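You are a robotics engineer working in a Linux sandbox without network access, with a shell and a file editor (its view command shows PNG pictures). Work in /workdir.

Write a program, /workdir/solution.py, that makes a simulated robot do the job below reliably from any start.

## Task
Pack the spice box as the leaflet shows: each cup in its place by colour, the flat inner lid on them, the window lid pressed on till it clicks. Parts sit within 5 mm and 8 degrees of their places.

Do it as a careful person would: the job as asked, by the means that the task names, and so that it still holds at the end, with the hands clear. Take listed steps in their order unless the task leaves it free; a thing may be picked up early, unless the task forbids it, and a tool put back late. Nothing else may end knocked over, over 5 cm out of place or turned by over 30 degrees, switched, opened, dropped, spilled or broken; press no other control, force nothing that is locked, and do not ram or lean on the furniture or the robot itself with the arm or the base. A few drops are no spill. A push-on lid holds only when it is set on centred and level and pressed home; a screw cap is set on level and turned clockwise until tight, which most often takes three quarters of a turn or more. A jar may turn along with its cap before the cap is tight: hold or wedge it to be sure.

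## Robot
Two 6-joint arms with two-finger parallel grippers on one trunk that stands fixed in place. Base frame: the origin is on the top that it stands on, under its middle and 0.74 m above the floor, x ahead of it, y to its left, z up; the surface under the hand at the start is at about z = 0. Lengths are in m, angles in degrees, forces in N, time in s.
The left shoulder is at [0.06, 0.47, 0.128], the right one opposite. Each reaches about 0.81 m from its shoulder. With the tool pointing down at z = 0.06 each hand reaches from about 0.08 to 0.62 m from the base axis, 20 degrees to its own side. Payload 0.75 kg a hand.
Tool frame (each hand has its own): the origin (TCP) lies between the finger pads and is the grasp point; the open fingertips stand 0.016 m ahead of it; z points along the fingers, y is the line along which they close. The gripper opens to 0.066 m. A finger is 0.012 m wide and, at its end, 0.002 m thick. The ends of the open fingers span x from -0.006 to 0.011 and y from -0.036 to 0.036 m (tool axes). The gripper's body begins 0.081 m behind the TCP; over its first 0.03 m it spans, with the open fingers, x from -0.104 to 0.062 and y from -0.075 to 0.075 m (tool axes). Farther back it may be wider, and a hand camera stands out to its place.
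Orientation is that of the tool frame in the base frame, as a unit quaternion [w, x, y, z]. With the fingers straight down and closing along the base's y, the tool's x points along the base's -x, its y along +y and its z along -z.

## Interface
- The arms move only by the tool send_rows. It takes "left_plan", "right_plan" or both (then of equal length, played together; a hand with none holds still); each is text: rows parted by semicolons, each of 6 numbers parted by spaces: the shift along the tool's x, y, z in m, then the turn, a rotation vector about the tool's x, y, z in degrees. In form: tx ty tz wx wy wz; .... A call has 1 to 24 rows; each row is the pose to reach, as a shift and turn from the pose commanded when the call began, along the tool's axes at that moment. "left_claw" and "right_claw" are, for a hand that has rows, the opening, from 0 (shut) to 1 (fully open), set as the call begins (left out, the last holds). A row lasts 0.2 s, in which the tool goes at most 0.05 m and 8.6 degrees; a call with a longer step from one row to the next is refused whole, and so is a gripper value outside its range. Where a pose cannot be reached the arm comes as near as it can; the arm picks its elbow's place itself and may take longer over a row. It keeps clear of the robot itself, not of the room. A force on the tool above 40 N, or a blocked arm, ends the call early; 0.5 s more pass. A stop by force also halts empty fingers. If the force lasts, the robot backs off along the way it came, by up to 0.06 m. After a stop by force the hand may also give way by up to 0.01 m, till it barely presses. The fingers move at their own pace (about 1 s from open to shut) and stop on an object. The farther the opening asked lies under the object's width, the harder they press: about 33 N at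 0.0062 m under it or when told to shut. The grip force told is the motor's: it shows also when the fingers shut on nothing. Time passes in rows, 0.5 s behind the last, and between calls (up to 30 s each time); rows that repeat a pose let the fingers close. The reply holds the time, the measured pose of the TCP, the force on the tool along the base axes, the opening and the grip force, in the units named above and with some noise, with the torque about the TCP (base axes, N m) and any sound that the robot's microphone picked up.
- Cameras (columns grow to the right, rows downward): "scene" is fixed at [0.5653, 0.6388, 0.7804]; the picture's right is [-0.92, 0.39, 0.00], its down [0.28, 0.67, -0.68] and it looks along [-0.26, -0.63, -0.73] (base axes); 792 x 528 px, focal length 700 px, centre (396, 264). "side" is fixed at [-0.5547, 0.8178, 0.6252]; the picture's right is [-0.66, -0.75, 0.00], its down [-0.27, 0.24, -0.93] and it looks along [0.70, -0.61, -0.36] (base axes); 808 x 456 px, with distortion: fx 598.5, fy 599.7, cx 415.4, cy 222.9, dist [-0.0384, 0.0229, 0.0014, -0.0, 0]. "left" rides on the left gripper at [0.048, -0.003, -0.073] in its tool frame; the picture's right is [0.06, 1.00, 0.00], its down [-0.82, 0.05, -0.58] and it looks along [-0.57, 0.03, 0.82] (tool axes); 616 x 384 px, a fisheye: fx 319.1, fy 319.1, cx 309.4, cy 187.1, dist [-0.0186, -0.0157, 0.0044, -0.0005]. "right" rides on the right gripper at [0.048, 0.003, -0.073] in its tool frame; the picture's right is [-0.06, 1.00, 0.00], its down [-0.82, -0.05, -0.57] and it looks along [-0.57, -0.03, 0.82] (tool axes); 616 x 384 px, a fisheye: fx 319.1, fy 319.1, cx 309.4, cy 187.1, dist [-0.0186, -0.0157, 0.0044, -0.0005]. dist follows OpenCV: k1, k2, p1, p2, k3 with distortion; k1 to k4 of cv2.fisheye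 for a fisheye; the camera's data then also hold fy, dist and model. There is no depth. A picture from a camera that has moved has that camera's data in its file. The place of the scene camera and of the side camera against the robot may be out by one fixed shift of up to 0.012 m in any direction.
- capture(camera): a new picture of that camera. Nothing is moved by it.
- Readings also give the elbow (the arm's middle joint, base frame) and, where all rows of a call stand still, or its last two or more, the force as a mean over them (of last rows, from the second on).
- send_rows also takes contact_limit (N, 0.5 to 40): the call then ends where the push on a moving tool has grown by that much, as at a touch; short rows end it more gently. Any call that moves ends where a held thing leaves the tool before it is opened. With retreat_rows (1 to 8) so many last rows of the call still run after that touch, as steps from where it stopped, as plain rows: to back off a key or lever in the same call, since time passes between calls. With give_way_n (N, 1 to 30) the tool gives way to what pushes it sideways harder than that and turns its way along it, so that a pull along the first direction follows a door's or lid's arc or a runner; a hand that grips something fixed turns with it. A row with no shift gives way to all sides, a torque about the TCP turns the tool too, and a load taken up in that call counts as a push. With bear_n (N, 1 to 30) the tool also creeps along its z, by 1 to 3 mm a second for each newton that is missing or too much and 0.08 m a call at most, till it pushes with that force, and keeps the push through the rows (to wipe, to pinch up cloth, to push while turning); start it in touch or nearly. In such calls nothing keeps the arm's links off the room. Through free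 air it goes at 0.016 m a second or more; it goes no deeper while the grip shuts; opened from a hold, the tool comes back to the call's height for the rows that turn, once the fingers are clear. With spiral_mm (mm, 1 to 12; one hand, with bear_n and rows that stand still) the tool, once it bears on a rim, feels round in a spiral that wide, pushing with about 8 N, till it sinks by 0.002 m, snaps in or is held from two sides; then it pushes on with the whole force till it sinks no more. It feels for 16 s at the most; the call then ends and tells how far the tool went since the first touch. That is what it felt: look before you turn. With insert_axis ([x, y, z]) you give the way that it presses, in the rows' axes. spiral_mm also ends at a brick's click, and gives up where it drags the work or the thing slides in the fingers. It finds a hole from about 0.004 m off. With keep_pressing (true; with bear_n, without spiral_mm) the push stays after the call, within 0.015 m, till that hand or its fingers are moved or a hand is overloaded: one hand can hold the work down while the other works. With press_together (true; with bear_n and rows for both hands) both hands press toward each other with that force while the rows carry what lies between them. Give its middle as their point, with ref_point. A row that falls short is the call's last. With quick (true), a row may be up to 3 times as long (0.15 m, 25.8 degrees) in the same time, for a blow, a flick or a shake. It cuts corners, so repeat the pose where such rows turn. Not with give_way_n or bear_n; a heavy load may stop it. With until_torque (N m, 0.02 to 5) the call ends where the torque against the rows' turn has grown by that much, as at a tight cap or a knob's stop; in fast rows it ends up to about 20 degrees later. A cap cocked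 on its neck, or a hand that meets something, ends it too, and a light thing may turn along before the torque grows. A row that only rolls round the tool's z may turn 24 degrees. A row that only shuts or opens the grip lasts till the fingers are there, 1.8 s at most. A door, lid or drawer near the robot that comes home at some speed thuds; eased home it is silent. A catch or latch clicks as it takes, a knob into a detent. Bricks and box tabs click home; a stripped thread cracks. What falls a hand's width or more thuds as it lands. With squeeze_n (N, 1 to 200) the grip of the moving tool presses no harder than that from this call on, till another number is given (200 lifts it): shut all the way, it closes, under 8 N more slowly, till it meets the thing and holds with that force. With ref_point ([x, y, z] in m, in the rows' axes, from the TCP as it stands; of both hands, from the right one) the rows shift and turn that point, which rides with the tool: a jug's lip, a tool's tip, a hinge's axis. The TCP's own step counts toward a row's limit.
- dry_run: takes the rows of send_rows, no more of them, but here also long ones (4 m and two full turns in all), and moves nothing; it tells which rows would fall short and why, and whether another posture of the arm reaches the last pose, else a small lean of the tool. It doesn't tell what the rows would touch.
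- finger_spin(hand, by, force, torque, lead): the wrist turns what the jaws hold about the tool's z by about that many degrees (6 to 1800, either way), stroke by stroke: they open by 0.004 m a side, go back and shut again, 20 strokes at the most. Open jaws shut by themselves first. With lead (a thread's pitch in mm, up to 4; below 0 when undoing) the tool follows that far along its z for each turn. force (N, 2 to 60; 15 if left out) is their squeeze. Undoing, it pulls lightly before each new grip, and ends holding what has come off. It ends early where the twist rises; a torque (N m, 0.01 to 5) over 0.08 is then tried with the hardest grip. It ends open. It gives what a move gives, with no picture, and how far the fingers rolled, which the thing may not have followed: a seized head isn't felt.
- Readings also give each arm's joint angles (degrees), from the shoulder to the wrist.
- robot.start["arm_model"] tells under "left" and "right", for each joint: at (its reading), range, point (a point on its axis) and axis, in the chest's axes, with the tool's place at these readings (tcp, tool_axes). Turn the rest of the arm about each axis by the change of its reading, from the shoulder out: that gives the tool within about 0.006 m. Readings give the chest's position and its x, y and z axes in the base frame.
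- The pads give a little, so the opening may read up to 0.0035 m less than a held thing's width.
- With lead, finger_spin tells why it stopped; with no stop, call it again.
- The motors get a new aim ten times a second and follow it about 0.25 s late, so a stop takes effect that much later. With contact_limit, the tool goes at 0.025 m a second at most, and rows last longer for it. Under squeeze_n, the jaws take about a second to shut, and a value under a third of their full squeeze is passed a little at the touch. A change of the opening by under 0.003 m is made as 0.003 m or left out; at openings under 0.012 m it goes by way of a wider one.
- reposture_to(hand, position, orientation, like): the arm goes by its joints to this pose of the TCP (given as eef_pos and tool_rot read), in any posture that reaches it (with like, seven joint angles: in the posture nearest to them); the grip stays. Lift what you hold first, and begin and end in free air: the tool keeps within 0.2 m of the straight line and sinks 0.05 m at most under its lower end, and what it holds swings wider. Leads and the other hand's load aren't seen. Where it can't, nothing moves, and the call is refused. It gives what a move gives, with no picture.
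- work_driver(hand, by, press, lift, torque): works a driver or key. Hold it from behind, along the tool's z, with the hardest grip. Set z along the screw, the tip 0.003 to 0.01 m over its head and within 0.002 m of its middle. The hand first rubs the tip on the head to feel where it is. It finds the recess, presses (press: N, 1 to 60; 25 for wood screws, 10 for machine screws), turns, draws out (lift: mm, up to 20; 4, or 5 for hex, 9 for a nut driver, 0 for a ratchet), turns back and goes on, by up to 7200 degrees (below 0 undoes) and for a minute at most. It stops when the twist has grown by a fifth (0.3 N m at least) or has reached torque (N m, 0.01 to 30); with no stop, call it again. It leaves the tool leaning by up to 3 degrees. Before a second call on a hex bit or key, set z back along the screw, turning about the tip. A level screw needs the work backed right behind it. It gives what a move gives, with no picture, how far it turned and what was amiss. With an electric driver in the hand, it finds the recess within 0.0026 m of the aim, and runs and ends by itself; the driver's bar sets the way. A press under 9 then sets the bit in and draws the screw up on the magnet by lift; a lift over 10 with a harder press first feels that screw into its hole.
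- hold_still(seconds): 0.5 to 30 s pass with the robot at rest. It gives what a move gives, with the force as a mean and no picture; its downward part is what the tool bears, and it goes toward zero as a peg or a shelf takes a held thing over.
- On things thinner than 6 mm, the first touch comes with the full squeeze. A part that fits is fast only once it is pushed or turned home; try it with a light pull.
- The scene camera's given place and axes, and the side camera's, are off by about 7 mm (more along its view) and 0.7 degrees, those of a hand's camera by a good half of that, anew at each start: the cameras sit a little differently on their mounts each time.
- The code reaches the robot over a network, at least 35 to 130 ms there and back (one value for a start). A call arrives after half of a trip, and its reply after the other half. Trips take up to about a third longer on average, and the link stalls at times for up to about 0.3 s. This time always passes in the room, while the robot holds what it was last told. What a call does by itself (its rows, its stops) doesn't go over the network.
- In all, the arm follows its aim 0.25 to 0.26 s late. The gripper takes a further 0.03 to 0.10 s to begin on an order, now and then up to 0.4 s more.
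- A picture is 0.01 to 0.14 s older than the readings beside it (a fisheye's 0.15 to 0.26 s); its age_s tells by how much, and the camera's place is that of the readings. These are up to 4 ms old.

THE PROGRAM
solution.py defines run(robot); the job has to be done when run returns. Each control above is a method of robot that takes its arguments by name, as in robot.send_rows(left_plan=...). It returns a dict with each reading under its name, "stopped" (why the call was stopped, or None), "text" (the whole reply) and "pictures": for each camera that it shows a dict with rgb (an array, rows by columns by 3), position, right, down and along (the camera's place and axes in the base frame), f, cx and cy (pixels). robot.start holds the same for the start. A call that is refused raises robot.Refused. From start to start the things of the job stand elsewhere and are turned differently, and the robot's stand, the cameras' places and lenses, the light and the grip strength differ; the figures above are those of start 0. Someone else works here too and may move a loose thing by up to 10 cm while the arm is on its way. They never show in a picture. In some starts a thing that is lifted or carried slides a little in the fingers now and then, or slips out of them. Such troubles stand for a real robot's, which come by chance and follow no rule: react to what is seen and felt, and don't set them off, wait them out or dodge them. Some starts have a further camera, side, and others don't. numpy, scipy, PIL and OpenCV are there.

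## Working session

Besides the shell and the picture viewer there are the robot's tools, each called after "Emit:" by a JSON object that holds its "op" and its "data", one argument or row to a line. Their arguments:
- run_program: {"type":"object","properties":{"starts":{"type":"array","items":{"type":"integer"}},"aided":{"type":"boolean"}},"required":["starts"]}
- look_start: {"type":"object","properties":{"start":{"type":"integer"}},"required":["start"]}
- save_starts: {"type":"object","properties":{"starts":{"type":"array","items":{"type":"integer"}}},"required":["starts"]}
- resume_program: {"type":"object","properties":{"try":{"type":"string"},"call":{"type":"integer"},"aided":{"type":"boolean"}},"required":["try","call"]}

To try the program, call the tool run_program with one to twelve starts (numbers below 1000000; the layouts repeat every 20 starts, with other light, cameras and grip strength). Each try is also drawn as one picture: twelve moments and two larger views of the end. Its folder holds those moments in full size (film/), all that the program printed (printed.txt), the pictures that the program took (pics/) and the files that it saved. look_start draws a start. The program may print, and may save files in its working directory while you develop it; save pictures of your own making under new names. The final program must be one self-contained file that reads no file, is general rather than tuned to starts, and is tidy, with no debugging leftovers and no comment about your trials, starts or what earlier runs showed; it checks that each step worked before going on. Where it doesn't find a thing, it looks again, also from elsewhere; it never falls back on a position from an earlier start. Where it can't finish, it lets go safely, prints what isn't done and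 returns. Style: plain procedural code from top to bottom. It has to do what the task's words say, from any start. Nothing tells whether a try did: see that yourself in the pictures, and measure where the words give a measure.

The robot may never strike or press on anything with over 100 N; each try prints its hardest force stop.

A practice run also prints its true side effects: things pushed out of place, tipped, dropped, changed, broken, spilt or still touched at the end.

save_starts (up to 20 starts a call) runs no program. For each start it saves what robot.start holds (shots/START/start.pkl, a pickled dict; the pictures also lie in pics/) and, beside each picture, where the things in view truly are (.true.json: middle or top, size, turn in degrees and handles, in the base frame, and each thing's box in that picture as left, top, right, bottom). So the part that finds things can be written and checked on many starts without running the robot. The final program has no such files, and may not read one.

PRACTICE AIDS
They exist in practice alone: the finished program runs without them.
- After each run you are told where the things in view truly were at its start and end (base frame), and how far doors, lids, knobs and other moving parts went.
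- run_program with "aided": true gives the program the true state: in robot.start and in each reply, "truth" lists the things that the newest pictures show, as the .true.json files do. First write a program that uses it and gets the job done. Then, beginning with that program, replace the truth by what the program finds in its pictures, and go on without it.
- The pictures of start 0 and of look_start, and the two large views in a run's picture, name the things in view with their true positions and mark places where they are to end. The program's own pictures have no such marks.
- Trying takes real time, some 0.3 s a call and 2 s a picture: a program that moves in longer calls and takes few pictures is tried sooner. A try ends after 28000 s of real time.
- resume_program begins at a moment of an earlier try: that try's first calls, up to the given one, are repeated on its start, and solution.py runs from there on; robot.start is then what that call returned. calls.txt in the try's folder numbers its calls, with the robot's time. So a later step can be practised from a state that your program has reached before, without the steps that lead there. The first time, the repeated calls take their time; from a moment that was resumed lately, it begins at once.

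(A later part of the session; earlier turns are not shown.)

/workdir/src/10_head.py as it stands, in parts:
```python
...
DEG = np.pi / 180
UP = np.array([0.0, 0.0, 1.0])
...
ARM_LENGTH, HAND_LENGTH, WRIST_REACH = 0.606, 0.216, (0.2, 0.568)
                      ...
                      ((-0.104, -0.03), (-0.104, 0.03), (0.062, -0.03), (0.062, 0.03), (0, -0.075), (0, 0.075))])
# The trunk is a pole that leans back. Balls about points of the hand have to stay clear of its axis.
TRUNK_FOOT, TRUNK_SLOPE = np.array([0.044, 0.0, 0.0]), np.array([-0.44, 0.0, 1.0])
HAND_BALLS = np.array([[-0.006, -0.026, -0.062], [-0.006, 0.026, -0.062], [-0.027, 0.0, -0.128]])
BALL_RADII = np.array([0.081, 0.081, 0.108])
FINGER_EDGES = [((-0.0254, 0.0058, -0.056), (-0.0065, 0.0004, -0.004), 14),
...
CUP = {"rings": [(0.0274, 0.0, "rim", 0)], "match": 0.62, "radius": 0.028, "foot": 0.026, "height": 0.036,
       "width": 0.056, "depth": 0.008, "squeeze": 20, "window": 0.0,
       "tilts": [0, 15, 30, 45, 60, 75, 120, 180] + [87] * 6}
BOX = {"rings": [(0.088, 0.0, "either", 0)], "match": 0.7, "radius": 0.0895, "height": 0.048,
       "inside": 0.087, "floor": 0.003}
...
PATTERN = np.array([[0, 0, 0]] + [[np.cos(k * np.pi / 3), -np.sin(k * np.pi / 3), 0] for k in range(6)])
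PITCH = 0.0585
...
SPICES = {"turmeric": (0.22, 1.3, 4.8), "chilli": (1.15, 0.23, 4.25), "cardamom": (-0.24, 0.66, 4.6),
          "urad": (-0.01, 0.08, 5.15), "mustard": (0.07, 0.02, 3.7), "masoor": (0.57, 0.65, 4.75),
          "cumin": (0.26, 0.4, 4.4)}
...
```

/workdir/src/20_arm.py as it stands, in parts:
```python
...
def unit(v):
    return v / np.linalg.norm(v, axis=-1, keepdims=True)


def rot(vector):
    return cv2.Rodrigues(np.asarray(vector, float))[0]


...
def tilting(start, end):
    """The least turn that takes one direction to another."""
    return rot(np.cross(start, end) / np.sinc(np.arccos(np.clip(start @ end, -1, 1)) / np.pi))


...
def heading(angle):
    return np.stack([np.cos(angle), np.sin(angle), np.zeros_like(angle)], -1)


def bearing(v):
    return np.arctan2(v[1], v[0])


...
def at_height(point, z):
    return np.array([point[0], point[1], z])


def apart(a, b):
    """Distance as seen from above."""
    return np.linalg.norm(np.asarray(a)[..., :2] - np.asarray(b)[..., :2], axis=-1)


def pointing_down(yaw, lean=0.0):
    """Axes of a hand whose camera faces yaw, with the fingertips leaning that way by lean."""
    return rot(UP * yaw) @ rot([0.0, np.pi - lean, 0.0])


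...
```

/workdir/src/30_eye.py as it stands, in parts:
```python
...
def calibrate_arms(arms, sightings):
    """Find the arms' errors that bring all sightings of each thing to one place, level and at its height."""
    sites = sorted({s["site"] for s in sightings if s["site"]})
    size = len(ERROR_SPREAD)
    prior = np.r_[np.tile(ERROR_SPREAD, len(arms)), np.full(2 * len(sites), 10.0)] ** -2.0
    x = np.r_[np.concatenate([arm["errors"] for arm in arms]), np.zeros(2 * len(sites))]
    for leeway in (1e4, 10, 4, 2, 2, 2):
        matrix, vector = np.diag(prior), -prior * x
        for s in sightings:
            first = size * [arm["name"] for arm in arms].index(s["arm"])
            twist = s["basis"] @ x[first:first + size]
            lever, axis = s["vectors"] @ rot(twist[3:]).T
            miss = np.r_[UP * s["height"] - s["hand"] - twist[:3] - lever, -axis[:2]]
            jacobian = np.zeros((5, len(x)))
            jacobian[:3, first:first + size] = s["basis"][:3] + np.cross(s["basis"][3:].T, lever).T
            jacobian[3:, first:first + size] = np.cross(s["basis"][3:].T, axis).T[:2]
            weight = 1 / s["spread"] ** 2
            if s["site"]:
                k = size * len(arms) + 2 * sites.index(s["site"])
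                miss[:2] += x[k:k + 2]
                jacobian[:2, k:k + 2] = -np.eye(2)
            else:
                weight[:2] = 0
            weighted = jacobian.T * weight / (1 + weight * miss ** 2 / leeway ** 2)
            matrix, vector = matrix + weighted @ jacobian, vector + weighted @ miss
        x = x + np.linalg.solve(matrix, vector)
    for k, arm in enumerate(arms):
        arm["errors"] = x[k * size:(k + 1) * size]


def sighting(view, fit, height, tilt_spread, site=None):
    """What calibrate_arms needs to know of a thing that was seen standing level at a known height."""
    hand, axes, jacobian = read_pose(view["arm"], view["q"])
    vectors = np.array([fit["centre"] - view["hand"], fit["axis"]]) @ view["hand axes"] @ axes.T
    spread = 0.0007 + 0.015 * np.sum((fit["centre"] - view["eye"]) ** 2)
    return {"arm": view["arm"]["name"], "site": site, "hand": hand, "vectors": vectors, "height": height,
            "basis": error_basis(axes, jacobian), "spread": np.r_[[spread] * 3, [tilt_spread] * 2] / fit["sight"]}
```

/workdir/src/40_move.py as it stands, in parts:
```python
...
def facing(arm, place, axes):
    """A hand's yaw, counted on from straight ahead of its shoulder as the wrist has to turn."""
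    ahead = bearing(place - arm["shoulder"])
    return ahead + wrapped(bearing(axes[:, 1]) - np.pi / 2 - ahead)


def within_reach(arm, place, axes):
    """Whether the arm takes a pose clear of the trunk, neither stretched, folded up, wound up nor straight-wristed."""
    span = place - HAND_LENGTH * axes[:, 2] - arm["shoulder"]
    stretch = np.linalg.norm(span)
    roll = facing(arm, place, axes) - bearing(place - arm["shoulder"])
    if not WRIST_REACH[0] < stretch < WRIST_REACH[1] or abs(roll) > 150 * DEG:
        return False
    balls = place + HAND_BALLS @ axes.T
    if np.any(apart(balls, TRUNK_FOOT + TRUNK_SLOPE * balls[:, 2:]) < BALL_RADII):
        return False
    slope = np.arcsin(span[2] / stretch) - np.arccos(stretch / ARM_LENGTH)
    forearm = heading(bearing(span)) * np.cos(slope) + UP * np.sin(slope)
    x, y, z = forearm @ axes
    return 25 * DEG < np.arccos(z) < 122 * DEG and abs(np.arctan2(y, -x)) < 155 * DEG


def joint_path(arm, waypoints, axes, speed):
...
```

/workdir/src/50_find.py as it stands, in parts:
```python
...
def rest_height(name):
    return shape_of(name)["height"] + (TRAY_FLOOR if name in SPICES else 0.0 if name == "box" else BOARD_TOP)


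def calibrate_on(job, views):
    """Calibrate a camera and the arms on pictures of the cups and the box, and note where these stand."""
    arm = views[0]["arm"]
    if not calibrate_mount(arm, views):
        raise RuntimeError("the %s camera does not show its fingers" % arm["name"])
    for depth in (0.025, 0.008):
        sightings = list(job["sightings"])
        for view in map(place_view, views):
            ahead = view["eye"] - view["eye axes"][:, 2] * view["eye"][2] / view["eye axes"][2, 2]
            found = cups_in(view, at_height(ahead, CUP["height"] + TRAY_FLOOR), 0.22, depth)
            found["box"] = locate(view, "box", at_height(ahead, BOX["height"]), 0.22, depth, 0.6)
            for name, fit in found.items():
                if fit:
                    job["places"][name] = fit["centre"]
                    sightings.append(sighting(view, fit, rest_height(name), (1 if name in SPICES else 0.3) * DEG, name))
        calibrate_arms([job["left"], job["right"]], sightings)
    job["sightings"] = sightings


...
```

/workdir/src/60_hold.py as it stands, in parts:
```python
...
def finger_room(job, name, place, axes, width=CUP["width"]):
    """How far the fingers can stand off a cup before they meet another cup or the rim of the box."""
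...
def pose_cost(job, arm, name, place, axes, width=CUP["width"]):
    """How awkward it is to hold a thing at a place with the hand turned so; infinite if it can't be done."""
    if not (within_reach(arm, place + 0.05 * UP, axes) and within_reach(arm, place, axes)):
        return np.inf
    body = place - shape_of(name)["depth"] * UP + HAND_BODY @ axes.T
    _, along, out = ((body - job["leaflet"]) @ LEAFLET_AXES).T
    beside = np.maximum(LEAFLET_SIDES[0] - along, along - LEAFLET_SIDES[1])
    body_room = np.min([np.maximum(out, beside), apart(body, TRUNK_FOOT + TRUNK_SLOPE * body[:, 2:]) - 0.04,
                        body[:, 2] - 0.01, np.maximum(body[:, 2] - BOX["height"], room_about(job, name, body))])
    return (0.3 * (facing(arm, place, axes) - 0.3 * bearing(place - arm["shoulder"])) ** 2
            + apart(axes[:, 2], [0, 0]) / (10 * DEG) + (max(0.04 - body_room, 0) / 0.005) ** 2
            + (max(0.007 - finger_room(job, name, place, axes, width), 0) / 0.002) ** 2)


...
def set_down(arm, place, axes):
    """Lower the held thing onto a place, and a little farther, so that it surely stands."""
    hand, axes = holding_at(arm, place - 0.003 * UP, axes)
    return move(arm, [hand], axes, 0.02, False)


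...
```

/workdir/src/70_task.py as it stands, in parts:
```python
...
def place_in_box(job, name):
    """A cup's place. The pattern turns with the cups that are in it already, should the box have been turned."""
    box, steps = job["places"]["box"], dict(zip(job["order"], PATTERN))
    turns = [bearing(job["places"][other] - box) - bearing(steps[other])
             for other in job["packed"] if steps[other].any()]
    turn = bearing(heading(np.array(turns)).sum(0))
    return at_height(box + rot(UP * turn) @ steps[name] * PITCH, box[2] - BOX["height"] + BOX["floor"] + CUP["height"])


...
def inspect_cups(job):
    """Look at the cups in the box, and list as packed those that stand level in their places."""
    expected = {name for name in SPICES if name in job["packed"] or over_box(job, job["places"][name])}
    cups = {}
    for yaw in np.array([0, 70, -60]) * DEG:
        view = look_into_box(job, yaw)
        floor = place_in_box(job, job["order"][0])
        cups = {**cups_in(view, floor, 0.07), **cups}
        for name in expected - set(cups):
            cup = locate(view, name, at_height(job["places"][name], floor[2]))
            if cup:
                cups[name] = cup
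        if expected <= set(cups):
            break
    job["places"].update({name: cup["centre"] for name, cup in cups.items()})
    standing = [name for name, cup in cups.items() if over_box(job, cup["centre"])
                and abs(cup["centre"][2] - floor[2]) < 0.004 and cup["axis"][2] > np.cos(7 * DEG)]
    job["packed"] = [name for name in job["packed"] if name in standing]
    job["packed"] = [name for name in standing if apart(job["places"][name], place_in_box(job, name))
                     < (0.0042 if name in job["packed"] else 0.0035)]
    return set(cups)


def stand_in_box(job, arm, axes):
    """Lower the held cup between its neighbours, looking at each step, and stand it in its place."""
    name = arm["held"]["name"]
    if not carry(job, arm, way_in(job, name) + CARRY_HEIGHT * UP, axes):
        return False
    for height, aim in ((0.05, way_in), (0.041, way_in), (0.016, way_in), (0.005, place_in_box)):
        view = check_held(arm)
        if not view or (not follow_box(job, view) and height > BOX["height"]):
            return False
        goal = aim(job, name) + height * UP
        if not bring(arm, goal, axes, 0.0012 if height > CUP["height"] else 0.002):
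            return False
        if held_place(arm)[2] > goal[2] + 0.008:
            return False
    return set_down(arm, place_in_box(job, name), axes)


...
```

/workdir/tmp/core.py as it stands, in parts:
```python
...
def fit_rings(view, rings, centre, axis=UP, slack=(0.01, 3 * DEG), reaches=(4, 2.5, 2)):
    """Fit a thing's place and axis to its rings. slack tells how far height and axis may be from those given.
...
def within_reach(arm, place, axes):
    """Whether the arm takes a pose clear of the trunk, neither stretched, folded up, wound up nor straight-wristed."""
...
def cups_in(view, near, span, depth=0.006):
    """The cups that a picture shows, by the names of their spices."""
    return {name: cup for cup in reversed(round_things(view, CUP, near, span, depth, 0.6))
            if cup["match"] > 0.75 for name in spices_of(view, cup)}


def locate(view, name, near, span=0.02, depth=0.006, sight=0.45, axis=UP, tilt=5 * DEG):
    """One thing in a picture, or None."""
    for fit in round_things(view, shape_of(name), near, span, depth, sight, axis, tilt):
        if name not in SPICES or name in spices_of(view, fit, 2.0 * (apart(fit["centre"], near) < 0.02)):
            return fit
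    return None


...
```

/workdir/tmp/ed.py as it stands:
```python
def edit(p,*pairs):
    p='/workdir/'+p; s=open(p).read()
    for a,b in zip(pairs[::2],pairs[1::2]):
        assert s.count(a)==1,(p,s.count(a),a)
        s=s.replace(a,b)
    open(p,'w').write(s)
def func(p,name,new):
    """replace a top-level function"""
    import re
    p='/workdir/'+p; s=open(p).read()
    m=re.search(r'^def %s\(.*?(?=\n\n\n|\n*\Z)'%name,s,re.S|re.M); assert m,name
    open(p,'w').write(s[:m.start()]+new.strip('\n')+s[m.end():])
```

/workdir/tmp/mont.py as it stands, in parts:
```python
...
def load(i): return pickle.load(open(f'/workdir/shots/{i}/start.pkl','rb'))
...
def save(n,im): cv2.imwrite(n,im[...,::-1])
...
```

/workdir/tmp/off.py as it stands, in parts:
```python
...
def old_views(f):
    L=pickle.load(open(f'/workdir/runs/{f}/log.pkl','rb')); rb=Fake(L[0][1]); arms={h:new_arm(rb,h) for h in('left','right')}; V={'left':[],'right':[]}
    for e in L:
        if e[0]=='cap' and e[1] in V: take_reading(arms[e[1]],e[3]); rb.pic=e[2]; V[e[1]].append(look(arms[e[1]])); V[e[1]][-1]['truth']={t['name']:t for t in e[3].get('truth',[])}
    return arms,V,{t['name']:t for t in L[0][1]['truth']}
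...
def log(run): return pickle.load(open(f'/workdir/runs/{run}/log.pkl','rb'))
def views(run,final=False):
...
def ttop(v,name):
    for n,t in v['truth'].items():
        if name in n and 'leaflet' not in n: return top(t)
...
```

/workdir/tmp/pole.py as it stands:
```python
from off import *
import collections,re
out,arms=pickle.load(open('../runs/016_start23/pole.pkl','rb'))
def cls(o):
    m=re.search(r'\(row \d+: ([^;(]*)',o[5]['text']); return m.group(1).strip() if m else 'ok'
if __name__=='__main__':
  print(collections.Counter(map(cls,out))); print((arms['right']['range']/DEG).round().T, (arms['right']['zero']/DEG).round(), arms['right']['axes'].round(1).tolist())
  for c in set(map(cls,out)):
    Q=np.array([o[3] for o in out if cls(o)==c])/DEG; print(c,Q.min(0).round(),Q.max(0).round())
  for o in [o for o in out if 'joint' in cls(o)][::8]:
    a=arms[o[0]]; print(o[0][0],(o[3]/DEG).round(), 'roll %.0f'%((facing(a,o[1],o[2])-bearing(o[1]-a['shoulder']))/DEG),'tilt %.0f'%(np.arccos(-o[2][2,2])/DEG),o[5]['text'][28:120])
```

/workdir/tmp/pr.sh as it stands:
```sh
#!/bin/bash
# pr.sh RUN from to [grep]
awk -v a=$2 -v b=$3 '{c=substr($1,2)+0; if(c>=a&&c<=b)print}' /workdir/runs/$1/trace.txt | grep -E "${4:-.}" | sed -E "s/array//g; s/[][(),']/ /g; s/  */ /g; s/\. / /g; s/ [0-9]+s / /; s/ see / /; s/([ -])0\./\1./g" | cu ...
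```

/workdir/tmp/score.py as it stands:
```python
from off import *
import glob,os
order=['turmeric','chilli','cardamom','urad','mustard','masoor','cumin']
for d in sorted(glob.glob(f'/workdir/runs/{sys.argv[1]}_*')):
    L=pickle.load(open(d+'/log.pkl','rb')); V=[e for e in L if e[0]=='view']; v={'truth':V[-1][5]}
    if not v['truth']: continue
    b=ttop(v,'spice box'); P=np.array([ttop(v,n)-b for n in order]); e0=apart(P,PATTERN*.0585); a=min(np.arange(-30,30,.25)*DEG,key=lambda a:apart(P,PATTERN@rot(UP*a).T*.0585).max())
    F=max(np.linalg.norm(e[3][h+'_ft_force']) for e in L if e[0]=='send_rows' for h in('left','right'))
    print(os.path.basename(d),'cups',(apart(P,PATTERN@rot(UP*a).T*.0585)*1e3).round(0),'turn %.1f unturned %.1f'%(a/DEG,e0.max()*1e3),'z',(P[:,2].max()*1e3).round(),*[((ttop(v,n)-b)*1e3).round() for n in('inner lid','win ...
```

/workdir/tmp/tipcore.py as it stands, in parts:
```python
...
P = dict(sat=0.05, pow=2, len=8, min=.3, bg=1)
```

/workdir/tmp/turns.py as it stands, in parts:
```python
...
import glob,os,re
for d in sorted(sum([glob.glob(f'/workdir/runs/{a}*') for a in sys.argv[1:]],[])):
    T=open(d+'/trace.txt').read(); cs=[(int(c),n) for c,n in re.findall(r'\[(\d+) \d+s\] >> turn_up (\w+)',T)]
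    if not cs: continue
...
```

Emit:
{"op": "run_program", "data": {
  "starts": [22,23,25,28],
  "aided": true
}}

```text
start 22: the program ran to its end; ended at 1036 s after 981 calls; force stops 0; side effects: none; picture: runs/017_start22/film.png
truly, at the start (base frame, m): spice box middle [0.325, -0.021, 0.024], turned -179.0 degrees; turmeric cup middle [0.22, 0.155, 0.022], turned 90.0 degrees; chilli powder cup middle [0.297, 0.298, 0.022], turned 90.0 degrees; cardamom cup middle [0.373, 0.155, 0.022], turned 90.0 degrees; urad dal cup middle [0.22, 0.25, 0.022], turned 90.0 degrees; mustard seed cup middle [0.387, 0.345, 0.022], turned 86.0 degrees; masoor dal cup middle [0.297, 0.202, 0.022], turned 90.0 degrees; cumin cup middle [0.22, 0.345, 0.022], turned 90.0 degrees; flat inner lid middle [0.468, -0.476, 0.016], turned -144.0 degrees; window lid middle [0.28, -0.244, 0.033], turned 92.0 degrees; spice cup tray middle [0.295, 0.25, 0.006], turned -90.0 degrees; lid board middle [0.342, -0.318, 0.004], turned -88.0 degrees; spice box leaflet middle [0.57, 0.09, 0.133], turned -90.0 degrees; folded red t-shirt middle [0.112, -0.669, 0.031], turned -89.0 degrees; folded teal t-shirt middle [0.115, -0.665, 0.01], turned -91.0 degrees; blue napkin middle [0.293, 0.519, 0.014], its own corners [[0.314, 0.549, 0.001], [0.368, 0.497, 0.002], [0.34, 0.467, 0.009], [0.201, 0.601, 0.001]], 33% lying open
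truly, at the end (base frame, m): spice box middle [0.326, -0.02, 0.024], turned 180.0 degrees; turmeric cup middle [0.328, -0.019, 0.021], turned 166.0 degrees; chilli powder cup middle [0.385, -0.021, 0.021], turned 58.0 degrees; cardamom cup middle [0.356, -0.069, 0.021], turned -13.0 degrees; urad dal cup middle [0.3, -0.073, 0.021], turned -168.0 degrees; mustard seed cup middle [0.268, -0.019, 0.021], turned 31.0 degrees; masoor dal cup middle [0.299, 0.03, 0.021], turned 26.0 degrees; cumin cup middle [0.355, 0.028, 0.021], turned 135.0 degrees; flat inner lid middle [0.326, -0.021, 0.047], turned -126.0 degrees; window lid middle [0.326, -0.02, 0.062], turned 98.0 degrees; spice cup tray middle [0.295, 0.25, 0.006], turned -90.0 degrees; lid board middle [0.342, -0.318, 0.004], turned -88.0 degrees; blue napkin middle [0.293, 0.519, 0.014], its own corners [[0.314, 0.549, 0.001], [0.368, 0.497, 0.002], [0.34, 0.467, 0.009], [0.201, 0.601, 0.001]], 33% lying open; spice box leaflet middle [0.57, 0.09, 0.133], turned -90.0 degrees
The spice box is packed and its window lid has clicked home.
135:DROP car; 348:DROP ura; 423:DROP mas; 497:DROP mus; 637:DROP tur; 691:t16; 761:DROP inn; 762:!lay_on_box r; 801:t10; 892:DROP win; 893:!lay_on_box r; 932:t16; 969:snap | cpu 123

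start 23: the program ran to its end; ended at 1396 s after 1225 calls; force stops 0; side effects: none; picture: runs/017_start23/film.png
truly, at the start (base frame, m): spice box middle [0.283, -0.064, 0.024], turned 175.0 degrees; turmeric cup middle [0.248, 0.117, 0.022], turned 86.0 degrees; chilli powder cup middle [0.336, 0.253, 0.022], turned 86.0 degrees; cardamom cup middle [0.401, 0.105, 0.022], turned 86.0 degrees; urad dal cup middle [0.256, 0.212, 0.022], turned 86.0 degrees; mustard seed cup middle [0.416, 0.294, 0.022], turned 86.0 degrees; masoor dal cup middle [0.329, 0.158, 0.022], turned 86.0 degrees; cumin cup middle [0.263, 0.306, 0.022], turned 86.0 degrees; flat inner lid middle [0.443, -0.507, 0.016], turned 6.0 degrees; window lid middle [0.317, -0.289, 0.033], turned 90.0 degrees; spice cup tray middle [0.331, 0.206, 0.006], turned -94.0 degrees; lid board middle [0.375, -0.365, 0.004], turned -90.0 degrees; spice box leaflet middle [0.618, 0.056, 0.133], turned -90.0 degrees; blue napkin middle [0.342, 0.469, 0.014], its own corners [[0.364, 0.5, 0.001], [0.417, 0.448, 0.002], [0.39, 0.417, 0.009], [0.25, 0.551, 0.001]], 33% lying open
truly, at the end (base frame, m): spice box middle [0.269, -0.049, 0.024], turned 175.0 degrees; turmeric cup middle [0.268, -0.049, 0.021], turned -3.0 degrees; chilli powder cup middle [0.327, -0.049, 0.021], turned 55.0 degrees; cardamom cup middle [0.299, -0.098, 0.021], turned -2.0 degrees; urad dal cup middle [0.243, -0.103, 0.021], turned 137.0 degrees; mustard seed cup middle [0.21, -0.049, 0.021], turned 11.0 degrees; masoor dal cup middle [0.241, 0.003, 0.021], turned -58.0 degrees; cumin cup middle [0.296, 0.003, 0.021], turned -161.0 degrees; flat inner lid middle [0.269, -0.048, 0.047], turned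 27.0 degrees; window lid middle [0.269, -0.049, 0.062], turned 100.0 degrees; spice cup tray middle [0.331, 0.206, 0.006], turned -94.0 degrees; lid board middle [0.375, -0.365, 0.004], turned -90.0 degrees; blue napkin middle [0.342, 0.469, 0.014], its own corners [[0.364, 0.5, 0.001], [0.417, 0.448, 0.002], [0.39, 0.417, 0.009], [0.25, 0.551, 0.001]], 33% lying open
The spice box is packed and its window lid has clicked home.
42:!take chi l; 65:DROP chi; 172:DROP car; 316:DROP cum; 323:off cumin; 427:DROP ura; 471:t87; 484:SHORT; 486:!tip_upward ura r; 488:SHORT; 529:t179; 597:t86; 727:DROP mas; 771:t60; 815:!follow_box ; 815:!stand_in_box r; 933:DROP mus; 1137:DROP win; 1138:!lay_on_box r; 1177:t15; 1213:snap | cpu 169

start 25: the program ran to its end; ended at 1079 s after 1044 calls; force stops 0; side effects: none; picture: runs/017_start25/film.png
truly, at the start (base frame, m): spice box middle [0.305, -0.121, 0.024], turned -5.0 degrees; turmeric cup middle [0.234, 0.066, 0.022], turned 89.0 degrees; chilli powder cup middle [0.314, 0.207, 0.022], turned 89.0 degrees; cardamom cup middle [0.391, 0.047, 0.022], turned -170.0 degrees; urad dal cup middle [0.218, 0.164, 0.022], turned -63.0 degrees; mustard seed cup middle [0.391, 0.253, 0.022], turned 89.0 degrees; masoor dal cup middle [0.312, 0.111, 0.022], turned 89.0 degrees; cumin cup middle [0.228, 0.247, 0.022], turned 177.0 degrees; flat inner lid middle [0.376, -0.589, 0.016], turned 171.0 degrees; window lid middle [0.336, -0.368, 0.033], turned -177.0 degrees; spice cup tray middle [0.311, 0.159, 0.006], turned -91.0 degrees; spice box leaflet middle [0.572, 0.021, 0.133], turned -90.0 degrees; lid board middle [0.355, -0.439, 0.004], turned -93.0 degrees; blue napkin middle [0.292, 0.419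, 0.014], its own corners [[0.314, 0.45, 0.001], [0.368, 0.398, 0.002], [0.34, 0.367, 0.009], [0.2, 0.501, 0.001]], 33% lying open
truly, at the end (base frame, m): spice box middle [0.308, -0.117, 0.024], turned -5.0 degrees; turmeric cup middle [0.307, -0.118, 0.021], turned -18.0 degrees; chilli powder cup middle [0.368, -0.118, 0.021], turned 46.0 degrees; cardamom cup middle [0.338, -0.167, 0.021], turned 15.0 degrees; urad dal cup middle [0.279, -0.168, 0.021], turned -41.0 degrees; mustard seed cup middle [0.25, -0.116, 0.021], turned 51.0 degrees; masoor dal cup middle [0.281, -0.065, 0.021], turned -18.0 degrees; cumin cup middle [0.337, -0.066, 0.021], turned -55.0 degrees; flat inner lid middle [0.309, -0.117, 0.047], turned -166.0 degrees; window lid middle [0.308, -0.117, 0.062], turned -168.0 degrees; spice cup tray middle [0.311, 0.159, 0.006], turned -91.0 degrees; blue napkin middle [0.292, 0.419, 0.014], its own corners [[0.314, 0.45, 0.001], [0.368, 0.398, 0.002], [0.34, 0.367, 0.009], [0.2, 0.501, 0.001]], 33% lying open; lid board middle [0.355, -0.439, 0.004], turned -93.0 degrees; spice box leaflet middle [0.572, 0.021, 0.133], turned -90.0 degrees
The spice box is packed and its window lid has clicked home.
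92:DROP chi; 99:off chilli; 196:DROP car; 203:off cardamom; 300:DROP cum; 307:off cumin; 489:DROP mas; 563:DROP mus; 635:DROP tur; 689:t3; 757:DROP inn; 758:!lay_on_box r; 797:t10; 818:!follow_box ; 818:!lay_on_box r; 952:DROP win; 953:!lay_on_box r; 992:t12; 1032:snap | cpu 120

start 28: the program ran to its end; ended at 1081 s after 1117 calls; force stops 0; side effects: none; picture: runs/017_start28/film.png
truly, at the start (base frame, m): spice box middle [0.331, -0.104, 0.024], turned -179.0 degrees; turmeric cup middle [0.302, 0.06, 0.022], turned 91.0 degrees; chilli powder cup middle [0.377, 0.204, 0.022], turned 91.0 degrees; cardamom cup middle [0.455, 0.062, 0.022], turned 91.0 degrees; urad dal cup middle [0.301, 0.155, 0.022], turned 91.0 degrees; mustard seed cup middle [0.453, 0.252, 0.022], turned 91.0 degrees; masoor dal cup middle [0.378, 0.108, 0.022], turned 91.0 degrees; cumin cup middle [0.288, 0.268, 0.022], turned 123.0 degrees; flat inner lid middle [0.438, -0.528, 0.016], turned 84.0 degrees; window lid middle [0.331, -0.357, 0.033], turned 84.0 degrees; spice cup tray middle [0.376, 0.156, 0.006], turned -89.0 degrees; spice box leaflet middle [0.62, -0.01, 0.133], turned -90.0 degrees; lid board middle [0.381, -0.438, 0.004], turned -96.0 degrees; blue napkin middle [0.342, 0.419, 0.014], its own corners [[0.364, 0.45, 0.001], [0.418, 0.398, 0.002], [0.39, 0.367, 0.009], [0.25, 0.501, 0.001]], 33% lying open
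truly, at the end (base frame, m): spice box middle [0.331, -0.103, 0.024], turned 179.0 degrees; turmeric cup middle [0.333, -0.102, 0.021], turned 131.0 degrees; chilli powder cup middle [0.39, -0.103, 0.021], turned 61.0 degrees; cardamom cup middle [0.36, -0.155, 0.021], turned 100.0 degrees; urad dal cup middle [0.3, -0.152, 0.021], turned 123.0 degrees; mustard seed cup middle [0.272, -0.099, 0.021], turned 66.0 degrees; masoor dal cup middle [0.306, -0.05, 0.021], turned -23.0 degrees; cumin cup middle [0.363, -0.055, 0.021], turned 159.0 degrees; flat inner lid middle [0.332, -0.103, 0.047], turned 102.0 degrees; window lid middle [0.331, -0.103, 0.062], turned 95.0 degrees; blue napkin middle [0.342, 0.419, 0.014], its own corners [[0.364, 0.45, 0.001], [0.418, 0.398, 0.002], [0.39, 0.367, 0.009], [0.25, 0.501, 0.001]], 33% lying open; spice cup tray middle [0.376, 0.156, 0.006], turned -89.0 degrees; lid board middle [0.381, -0.438, 0.004], turned -96.0 degrees
The spice box is packed and its window lid has clicked home.
172:DROP car; 179:off cardamom; 248:DROP cum; 263:!take cum r; 421:off urad; 523:DROP mas; 578:off urad; 621:off masoor; 665:off cardamom; 716:off urad; 833:off urad; 894:DROP tur; 938:t80; 1105:snap | cpu 75
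```

```bash
cd /workdir; cd tmp; ./pr.sh 017_start23 470 492 "" 230; python3 turns.py 017 | sed -E 's/ +/ /g; s/([ -[])0\./\1./g'; ./pr.sh 017_start28 330 900 "PACKED" 230 | sed 's/True/T/g; s/False/F/g'
```

```text
 471 POSE .34 .25 -.041 .029 tilt 87 az -30
 471 EVENT t87
 471 >> turn_up urad
 481 >> tip_upward urad r
 484 right hand would fall short: row 9 10 11 12 13 row 9: the arm would meet the robot s body; short by .007 m and 7.0 degrees; no clear posture reaches the last pose from here; it does with the tool turned by 5.0 14.0 1.0 degree
 484 EVENT SHORT
 486 EVENT !tip_upward ura r
 488 right hand would fall short: row 3 4 5 6 7 8 9 10 11 row 3: the arm would meet the robot s body; short by .004 m and .0 degrees; no clear posture reaches the last pose from here; it does with the tool turned by 12.0 7.0 7.0 d
 488 EVENT SHORT
 492 >> find urad
23 471 ura r [ .251 -.043 .03 ] 87 open 35.3 35.3 rel [.122 .043 .09 ] z [ .58 -.18 -.8 ] y [-.74 .29 -.6 ] F [ 2 -14 -1] -> [.177 .008 .018] 180
23 529 ura r [.177 .008 .018] 180 open 51.5 51.5 rel [.163 .027 .038] z [-.75 .03 -.66] y [-.09 -.99 .05] F [ 1 -1 8] -> [.146 .036 .027] 87
23 597 ura r [.146 .036 .027] 87 open 34.3 34.2 rel [.162 .018 .05 ] z [-.63 .41 -.67] y [-.53 .4 .75] F [0 1 8] -> [.152 .026 .018] 0
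23 771 mas r [.19 .005 .03 ] 60 open 5.5 5.5 rel [ .202 -.002 .054] z [-.34 .34 -.88] y [-.72 .5 .48] F [2 0 5] -> [.163 .024 .018] 0
28 938 tur r [.308 .002 .037] 80 open 33.6 33.4 rel [ .194 -.049 .05 ] z [-.22 .74 -.64] y [-.19 .61 .77] F [1 1 4] -> [ .182 -.029 .018] 0
 342 PACKED car T .9 -.1 -.2 chi T -.1 -.1 .3 cum T .2 -.9 .5 
 421 PACKED car T 1 -.2 -.1 chi T -.1 -.2 .3 cum T .1 -.9 .6 ura F .5 -.7 -2.2 
 466 PACKED car T .9 -.2 -.1 chi T -.2 -.3 .3 cum T .1 -1 .6 ura T .1 -.1 -3.2 
 530 PACKED car T 1 -.3 -.3 chi T -.1 -.2 .2 cum T .1 -1 .5 ura T .1 0 -2.3 
 578 PACKED cum T .1 -.7 .7 ura F .1 .1 -2.1 mas T .8 -.1 -.3 car T 1.2 -.1 -.1 chi T -0 .1 .3 
 621 PACKED cum T .1 -.7 .8 ura T -.1 1.1 -1 mas F .6 -.2 -4.2 car T 1.1 -0 .1 chi T -.1 .1 .4 
 665 PACKED cum T .4 -.8 .5 ura T -.1 1.1 -.8 mas T -1.4 -.4 -.8 car F 2.2 -.9 -7.3 chi T -0 -.1 .1 
 716 PACKED cum T .5 -1.3 1.5 ura F -2.6 1.4 -2.2 mas T -.9 -0 -.9 car T -.3 -1.3 -.4 chi T .2 1.3 .9 
 759 PACKED cum T .8 -1.1 .8 ura T .3 .3 -2.6 mas T -.9 -.1 -.8 car T -.5 -1.2 .3 chi T .3 1.4 .7 
 833 PACKED cum T -.4 -.8 1.4 mus T .5 -.1 -.9 ura F 3.4 -2.8 -2.2 mas T 1.6 1.6 -.7 car T .2 -.8 .3 chi T .4 2.3 .5 
 873 PACKED cum T -.3 -.5 1 mus T -.3 2.3 -1.1 ura T -.1 .3 -1.2 mas T 1.5 1.5 -.6 car T 2.1 .4 .1 chi T .2 2.5 .8 
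```

```bash
cd /workdir/tmp; cat > insp.py <<'E'
from off import *
import glob,os
R=[]
for d in sorted(glob.glob('/workdir/runs/01[17]_*')+glob.glob('/workdir/runs/015_start2[46]')):
    for v in views(os.path.basename(d)):
        if 'inspect_cups' not in v['stack'] or 'spice box' not in v['truth']: continue
        tb=ttop(v,'spice box'); box=locate(v,'box',tb,.02,.005,.6,tilt=.3*DEG)
        if not box: continue
        floor=box['centre']-.009*UP
        for n,c in cups_in(v,floor,.07).items():
            t=ttop(v,n)
            if apart(t,tb)>.07 or abs(t[2]-.039)>.0015: print('odd',d[-11:],v['call'],n,t,c['centre'].round(3)); continue
            ray=c['centre']-v['eye']; p=v['eye']+ray*(floor[2]-v['eye'][2])/ray[2]
            g=fit_rings(v,CUP['rings'],p,UP,(.0001,.1*DEG))
            rel=lambda q:apart(q-box['centre'],t-tb)*1e3
            R.append([n=='urad',rel(c['centre']),rel(p),rel(g['centre']),(c['centre'][2]-floor[2])*1e3,np.arccos(c['axis'][2])/DEG,(c['centre'][2]-floor[2]+.028*np.hypot(*c['axis'][:2]))*1e3,g['match']])
R=np.array(R,float); np.save('insp.npy',R)
for u in(0,1):
    print('urad' if u else 'rest',(R[:,0]==u).sum(),'free ray refit dz tilt topedge match'); print(np.percentile(R[R[:,0]==u,1:],[0,5,50,95,99,100],axis=0).round(2))
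E
python3 insp.py
```

```text
rest 416 free ray refit dz tilt topedge match
[[ 0.04  0.04  0.04 -7.31  0.04 -4.43  0.62]
 [ 0.22  0.2   0.19 -1.78  0.35 -1.11  0.81]
 [ 0.69  0.73  0.71 -0.08  1.28  0.55  0.9 ]
 [ 1.7   1.69  1.58  0.78  2.88  1.55  1.  ]
 [ 2.1   2.08  2.02  1.36  3.9   2.04  1.  ]
 [ 2.56  2.73  2.68  1.59  6.72  2.13  1.  ]]
urad 67 free ray refit dz tilt topedge match
[[ 0.12  0.16  0.1  -3.24  0.7  -1.2   0.68]
 [ 0.26  0.24  0.29 -2.56  1.05 -0.6   0.72]
 [ 0.82  0.69  0.74 -1.01  2.8   0.5   0.82]
 [ 1.56  1.41  1.45 -0.22  7.37  1.44  0.98]
 [ 1.81  1.59  1.8  -0.04  7.58  1.8   1.  ]
 [ 2.03  1.75  1.93  0.06  7.75  1.83  1.  ]]
```

```bash
cd /workdir/tmp; for r in 010 011 014 015 017; do python3 score.py $r; done | sed -E 's/\. / /g; s/\.\]/]/g; s/ +/ /g; s/_start/_/' | awk '{ if ($0 !~ /[0-9][0-9][0-9] [0-9].* turn/ ) print}'; ./pr.sh 017_start23 771 830 "" 120 | tail -22
```

```text
010_1 cups [0 1 2 3 1 3 1] turn 1.2 unturned 4.0 z -9.0 [0 0 8] [ 0 0 38] box moved 1 F 27
010_2 cups [1 1 1 3 3 2 2] turn 0.0 unturned 3.4 z -9.0 [0 0 8] [ 0 0 38] box moved 5 F 25
011_12 cups [2 1 2 0 3 0 3] turn -1.0 unturned 4.0 z -9.0 [0 1 8] [ 0 0 38] box moved 5 F 26
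011_13 cups [2 1 4 1 0 3 2] turn -5.2 unturned 8.6 z -9.0 [ 1 -1 8] [ 0 0 38] box moved 2 F 27
011_3 cups [0 2 2 2 2 1 2] turn -1.5 unturned 3.4 z -9.0 [-1 0 8] [ 0 0 38] box moved 1 F 25
011_4 cups [0 2 1 2 2 1 0] turn 0.2 unturned 2.3 z -9.0 [ 0 -1 8] [ 0 0 38] box moved 4 F 27
011_5 cups [1 3 3 1 2 3 1] turn 1.2 unturned 4.1 z -9.0 [0 0 8] [ 0 0 38] box moved 2 F 23
011_6 cups [2 1 0 2 2 2 0] turn 1.5 unturned 3.3 z -9.0 [1 0 8] [ 0 0 38] box moved 3 F 26
014_7 cups [1 1 2 2 1 1 1] turn 0.2 unturned 1.8 z -9.0 [ 0 -1 8] [ 0 0 38] box moved 3 F 36
015_24 cups [0 2 1 2 1 1 1] turn 0.8 unturned 2.6 z -9.0 [1 1 8] [ 0 0 38] box moved 4 F 28
015_25 cups [57 31 32 32 31 28 29] turn -30.0 unturned 56.8 z 56.0 [ 71 -469 -23] [ 31 -248 9] box moved 1 F 21
015_26 cups [1 2 2 3 2 1 3] turn 1.2 unturned 4.3 z -9.0 [0 1 8] [ 0 0 38] box moved 1 F 26
015_9 cups [1 4 2 1 3 3 2] turn -4.5 unturned 8.0 z -9.0 [0 0 8] [ 0 0 38] box moved 5 F 24
017_22 cups [2 2 1 3 2 3 3] turn 1.0 unturned 4.0 z -9.0 [ 0 -1 8] [ 0 0 38] box moved 1 F 24
017_23 cups [1 2 1 3 2 3 1] turn 1.5 unturned 4.7 z -9.0 [0 1 8] [ 0 0 38] box moved 21 F 25
017_25 cups [1 2 2 1 1 2 1] turn -0.8 unturned 2.6 z -9.0 [1 0 8] [ 0 0 38] box moved 5 F 27
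017_28 cups [2 2 2 1 2 3 2] turn -2.2 unturned 4.9 z -9.0 [1 0 8] [ 0 0 38] box moved 1 F 31
 771 >> turn_up masoor
 791 >> find masoor
 794 r masoor .1612 .0269 .0365 d -32.5 23.6 -3.5 m1.00 s1.00 tilt -0 -1.5 err -1.8 2.9 .5 0
 794 >> move_cup masoor
 794 >> take masoor r
 797 r masoor .1601 .0266 .0367 d -1 -.2 .2 m1.00 s1.00 tilt .3 -.2 err -2.9 2.6 .7 0
 800 r masoor .16 .0266 .0368 d -.1 -0 .1 m1.00 s1.00 tilt 0 -.3 err -3 2.6 .8 0
 803 r masoor .1598 .0265 .0368 d -.2 -.1 .1 m1.00 s1.00 tilt .1 -.3 err -3.2 2.5 .8 0
 806 r masoor .16 .0265 .0371 d .2 -0 .3 m1.00 s0.98 tilt .2 -.4 err -3 2.5 1.1 0
 810 r masoor .1602 .0256 .0457 d -.2 -.1 -.2 m0.98 s0.75 tilt .1 .2 err -2.8 2.6 .7 1
 810 held -.4 0 -8.9 0 -.5 .0546
 810 >> stand_in_box r
 815 r masoor .2476 -.019 .0917 d 0 -0 -.1 m0.98 s0.77 tilt .3 .2 err -1.4 3 -.3 1
 815 held -.5 -0 -8.8 .2 -.5 .0546
 815 MISS r box .2839 -.0604 .0477 .269 -.05 .048 0 
 815 EVENT !follow_box 
 815 EVENT !stand_in_box r
 815 >> set_aside r
 819 r masoor .1391 .0304 .0977 d -.1 -0 .1 m0.98 s0.77 tilt -.3 -.3 err -2.9 1.4 .7 0
 819 held -.4 -0 -8.9 .1 -.5 .0546
 819 MISS r box .14 .03 .048 .269 -.05 .048 0 
 826 >> inspect_cups
```

```bash
cd /workdir/tmp; cat > pushes.py <<'E'
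from off import *
import glob,os,re
order=['turmeric','chilli','cardamom','urad','mustard','masoor','cumin']
for d in sorted(sum([glob.glob(f'/workdir/runs/{a}*') for a in sys.argv[1:]],[])):
    T=open(d+'/trace.txt').read(); L=pickle.load(open(d+'/log.pkl','rb')); V=[e for e in L if e[0]=='view']
    def state(v):
        t={'truth':v[5]}; b=ttop(t,'spice box'); P=np.array([ttop(t,n)-b for n in order])-PATTERN*.0585
        return np.where(apart(P,[0,0])<.02,np.r_[apart(P[0],[0,0]),np.cross(PATTERN,P)[1:,2]]*1e3,np.nan)
    out=[]
    for c,n in re.findall(r'\[(\d+) \d+s\] >> stand_in_box r\n.*?see r (\w+)',T):
        c=int(c); after=[v for v in V if v[1]>c]; k=[i for i,v in enumerate(after) if 'inspect_cups' in v[6]]
        if not k or k[0]!=4 or n not in order: continue
        S=np.array([state(v) for v in after[:5]]); i=order.index(n); s='%s%+.0f'%(n[:3],S[4,i])
        for j in range(7):
            if j!=i and abs(S[4,j]-S[0,j])>1.6: s+='(%s%+.0f@%d)'%(order[j][:2],S[4,j]-S[0,j],np.abs(np.diff(S[:,j])).argmax())
        out.append(s)
    print(os.path.basename(d)[9:],*out)
E
python3 pushes.py 010 011 014 015_start9 015_start24 015_start26 017
```

```text
1 chi+0 car+1 cum+0 ura+1 mas+1 mus-1(ur+2@3)(ma-3@3) tur+0(ca+2@3)(mu+2@3)
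2 chi+1 car+2 cum-0 ura+2 mas+0 mus-0(ur+2@3)(ma-3@3) tur+0(mu-3@3)
12 chi-1 car+1 cum-0 ura+2 mas-0 mus-1(ur+3@3)(ma-3@3) ura-1(ca+2@3)(mu-4@3) car+1(ch+3@3) chi+0(cu+2@3) tur+2(ma+2@3)
13 chi-3 car-4 cum-4 ura-4 mas-5 mus-5(ur+4@3)(ma-4@3) ura-5(ca+2@3)(mu-2@3) tur+2
3 chi+0 car-0 cum-0 ura-1 mas+0 mus-3(ma-2@3) tur+1 ura+0
4 chi+0 car-0 cum+0 ura+0 mas+1 mus+1(ur+2@3)(ma-3@3) tur+0
5 chi+0 car+1 cum+0 ura-1 mas-0 mus-1(ur+2@3)(ma-2@3) tur+2(ca+2@3)(ur+4@3) ura+1
6 chi+2 car+2 cum+2 ura+2 mas+0 mus+1 tur+1
8
9
7 chi+0 car-0 cum-1 ura-0 mas-0 mus-0 tur+1 mas+0
9 chi-2 car-1 cum-3 ura+0 mas-1
24 chi+0 car+0 cum-0 ura+1 mas+2 mus-0(ur+2@3)(ma-2@3) tur+0
26 chi+1 car+1 cum+1 ura+1 mas-0 mus-1(ur+2@3)(ma-3@3) mas+2(mu+4@3)(cu-4@3) tur+1(ur+2@3)
9 chi-3 car-2 car-2 cum-4 ura-3 mas-3 mus-3(ur+4@3)(ma-4@3) ura-3(ca+4@3)(mu-4@3) car-4(ch+2@3) tur+0
22 chi+1 car+2 cum+0 ura+2 mas+1 mus+1(ur+3@3)(ma-3@3) tur+2(ch-2@3)
23 chi+1 car+2 cum+2 ura+2 mas+2 mus-0(ma-4@3) tur+1
25 chi+0 car+1 cum-0 ura-0 mas-0 mus-1(ma-3@3) tur+1
28 chi+0 car+0 cum-1 ura+0 ura-0 mas-1 ura-1 mas+1 car-1(ch+2@3) ura-0 mus-1(ur+3@3)(ma-4@3) ura-0(ca+2@3)(mu-2@3) tur+1(ch-2@3)(ca-3@3)(ma-2@3)(cu-2@3)
```

```bash
cd /workdir/tmp; cat > pole4.py <<'E'
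from pole2 import *
ok=np.array([within_reach(arms[o[0]],o[1],o[2]) for o in D]); print('blocked yet passed',(ok&(y<0)).sum(),'free yet refused',(~ok&(y>0)).sum(),'of',(y>0).sum())
def fore(arm,place,axes):
    wrist=place-HAND_LENGTH*axes[:,2]; span=wrist-arm['shoulder']; st=np.linalg.norm(span); sl=np.arcsin(span[2]/st)-np.arccos(st/ARM_LENGTH)
    f=heading(bearing(span))*np.cos(sl)+UP*np.sin(sl); B=np.array([wrist-k*f for k in(0,.06,.12)])
    return apart(B,TRUNK_FOOT+TRUNK_SLOPE*B[:,2:]).min()
F=np.array([fore(arms[o[0]],o[1],o[2]) for o in D]); print(np.sort(F[ok&(y<0)]).round(3),np.sort(F[ok&(y>0)])[:40:4].round(3))
A0=tilting(-UP,unit(np.array([.73,-.23,-.64])))@pointing_down(0.); print(fore(arms['right'],np.array([.14,.04,.06]),A0))
E
python3 pole4.py
```

```text
blocked yet passed 7 free yet refused 32 of 717
[0.125 0.143 0.158 0.16  0.214 0.223 0.244] [0.048 0.116 0.119 0.126 0.134 0.143 0.15  0.152 0.157 0.16 ]
0.05058578413805906
```

```bash
cd /workdir/tmp; python3 - <<'E'
from ed import *
edit('src/10_head.py','Balls about points of the hand have to stay clear of its axis.','Balls about the hand, the wrist and the forearm stay clear of its axis.',
'[0.081, 0.081, 0.108]','[0.081, 0.081, 0.108, 0.09, 0.09]')
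func('src/40_move.py','within_reach','''
def within_reach(arm, place, axes):
    """Whether the arm takes a pose clear of the trunk, neither stretched, folded up, wound up nor straight-wristed."""
    wrist = place - HAND_LENGTH * axes[:, 2]
    span = wrist - arm["shoulder"]
    stretch = np.linalg.norm(span)
    roll = facing(arm, place, axes) - bearing(place - arm["shoulder"])
    if not WRIST_REACH[0] < stretch < WRIST_REACH[1] or abs(roll) > 150 * DEG:
        return False
    slope = np.arcsin(span[2] / stretch) - np.arccos(stretch / ARM_LENGTH)
    forearm = heading(bearing(span)) * np.cos(slope) + UP * np.sin(slope)
    x, y, z = forearm @ axes
    balls = np.vstack([place + HAND_BALLS @ axes.T, wrist, wrist - 0.08 * forearm])
    return (25 * DEG < np.arccos(z) < 122 * DEG and abs(np.arctan2(y, -x)) < 155 * DEG
            and np.all(from_trunk(balls) > BALL_RADII))
''')
edit('src/40_move.py','def within_reach(','''def from_trunk(points):
    return apart(points, TRUNK_FOOT + TRUNK_SLOPE * points[:, 2:])


def within_reach(''')
edit('src/60_hold.py','''    body_room = np.min([np.maximum(out, beside), apart(body, TRUNK_FOOT + TRUNK_SLOPE * body[:, 2:]) - 0.04,
                        body[:, 2] - 0.01, np.maximum(''','''    body_room = np.min([np.maximum(out, beside), from_trunk(body) - 0.04, body[:, 2] - 0.01,
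                        np.maximum(''')
edit('src/30_eye.py','''    """Find the arms' errors that bring all sightings of each thing to one place, level and at its height."""''',
'''    """Find the arms' errors that bring all sightings of each thing to one place, level and at its height.

    Returns these places, as seen from above.
    """''',
'''        arm["errors"] = x[k * size:(k + 1) * size]
''','''        arm["errors"] = x[k * size:(k + 1) * size]
    return dict(zip(sites, x[size * len(arms):].reshape(-1, 2)))
''')
edit('src/50_find.py','''            for name, fit in found.items():
                if fit:
                    job["places"][name] = fit["centre"]
                    sightings.append(sighting(view, fit, rest_height(name), (1 if name in SPICES else 0.3) * DEG, name))
        calibrate_arms([job["left"], job["right"]], sightings)
    job["sightings"] = sightings
''','''            sightings += [sighting(view, fit, rest_height(name), (1 if name in SPICES else 0.3) * DEG, name)
                          for name, fit in found.items() if fit]
        places = calibrate_arms([job["left"], job["right"]], sightings)
    job["places"].update({name: at_height(place, rest_height(name)) for name, place in places.items()})
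    job["sightings"] = sightings
''')
edit('src/70_task.py','''    turn = bearing(heading(np.array(turns)).sum(0))
    return at_height(box + rot(UP * turn) @ steps[name] * PITCH, box[2] - BOX["height"] + BOX["floor"] + CUP["height"])''',
'''    turn = bearing(heading(np.array(turns)).sum(0))
    step = rot(UP * turn) @ steps[name] if abs(turn) > 5 * DEG else steps[name]
    return box + step * PITCH + UP * (BOX["floor"] + CUP["height"] - BOX["height"])''',
'''                and abs(cup["centre"][2] - floor[2]) < 0.004 and cup["axis"][2] > np.cos(7 * DEG)]''',
'''                and cup["centre"][2] + CUP["radius"] * apart(cup["axis"], UP) < floor[2] + 0.004]''',
'(0.0042 if name in job["packed"] else 0.0035)','(0.004 if name in job["packed"] else 0.0033)',
'''    return set_down(arm, place_in_box(job, name), axes)
''','''    # The fingers are wedges: in a tight place they stop just short, so as not to push the neighbours apart.
    place = place_in_box(job, name)
    return set_down(arm, place + 0.005 * UP * (finger_room(job, name, place, axes) < 0.0015), axes)
''')
E
grep -n "sighting(" ../src/*; python3 - <<'E'
from ed import *
edit('src/30_eye.py','sites = sorted({s["site"] for s in sightings if s["site"]})','sites = sorted({s["site"] for s in sightings})',
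'''            weight = 1 / s["spread"] ** 2
            if s["site"]:
                k = size * len(arms) + 2 * sites.index(s["site"])
                miss[:2] += x[k:k + 2]
                jacobian[:2, k:k + 2] = -np.eye(2)
            else:
                weight[:2] = 0
''','''            k = size * len(arms) + 2 * sites.index(s["site"])
            miss[:2] += x[k:k + 2]
            jacobian[:2, k:k + 2] = -np.eye(2)
            weight = 1 / s["spread"] ** 2
''','tilt_spread, site=None)','tilt_spread, site)')
E
cd ..; ./build.sh tmp/dbg.py
```

```text
../src/30_eye.py:239:def sighting(view, fit, height, tilt_spread, site=None):
../src/50_find.py:107:            sightings += [sighting(view, fit, rest_height(name), (1 if name in SPICES else 0.3) * DEG, name)
```

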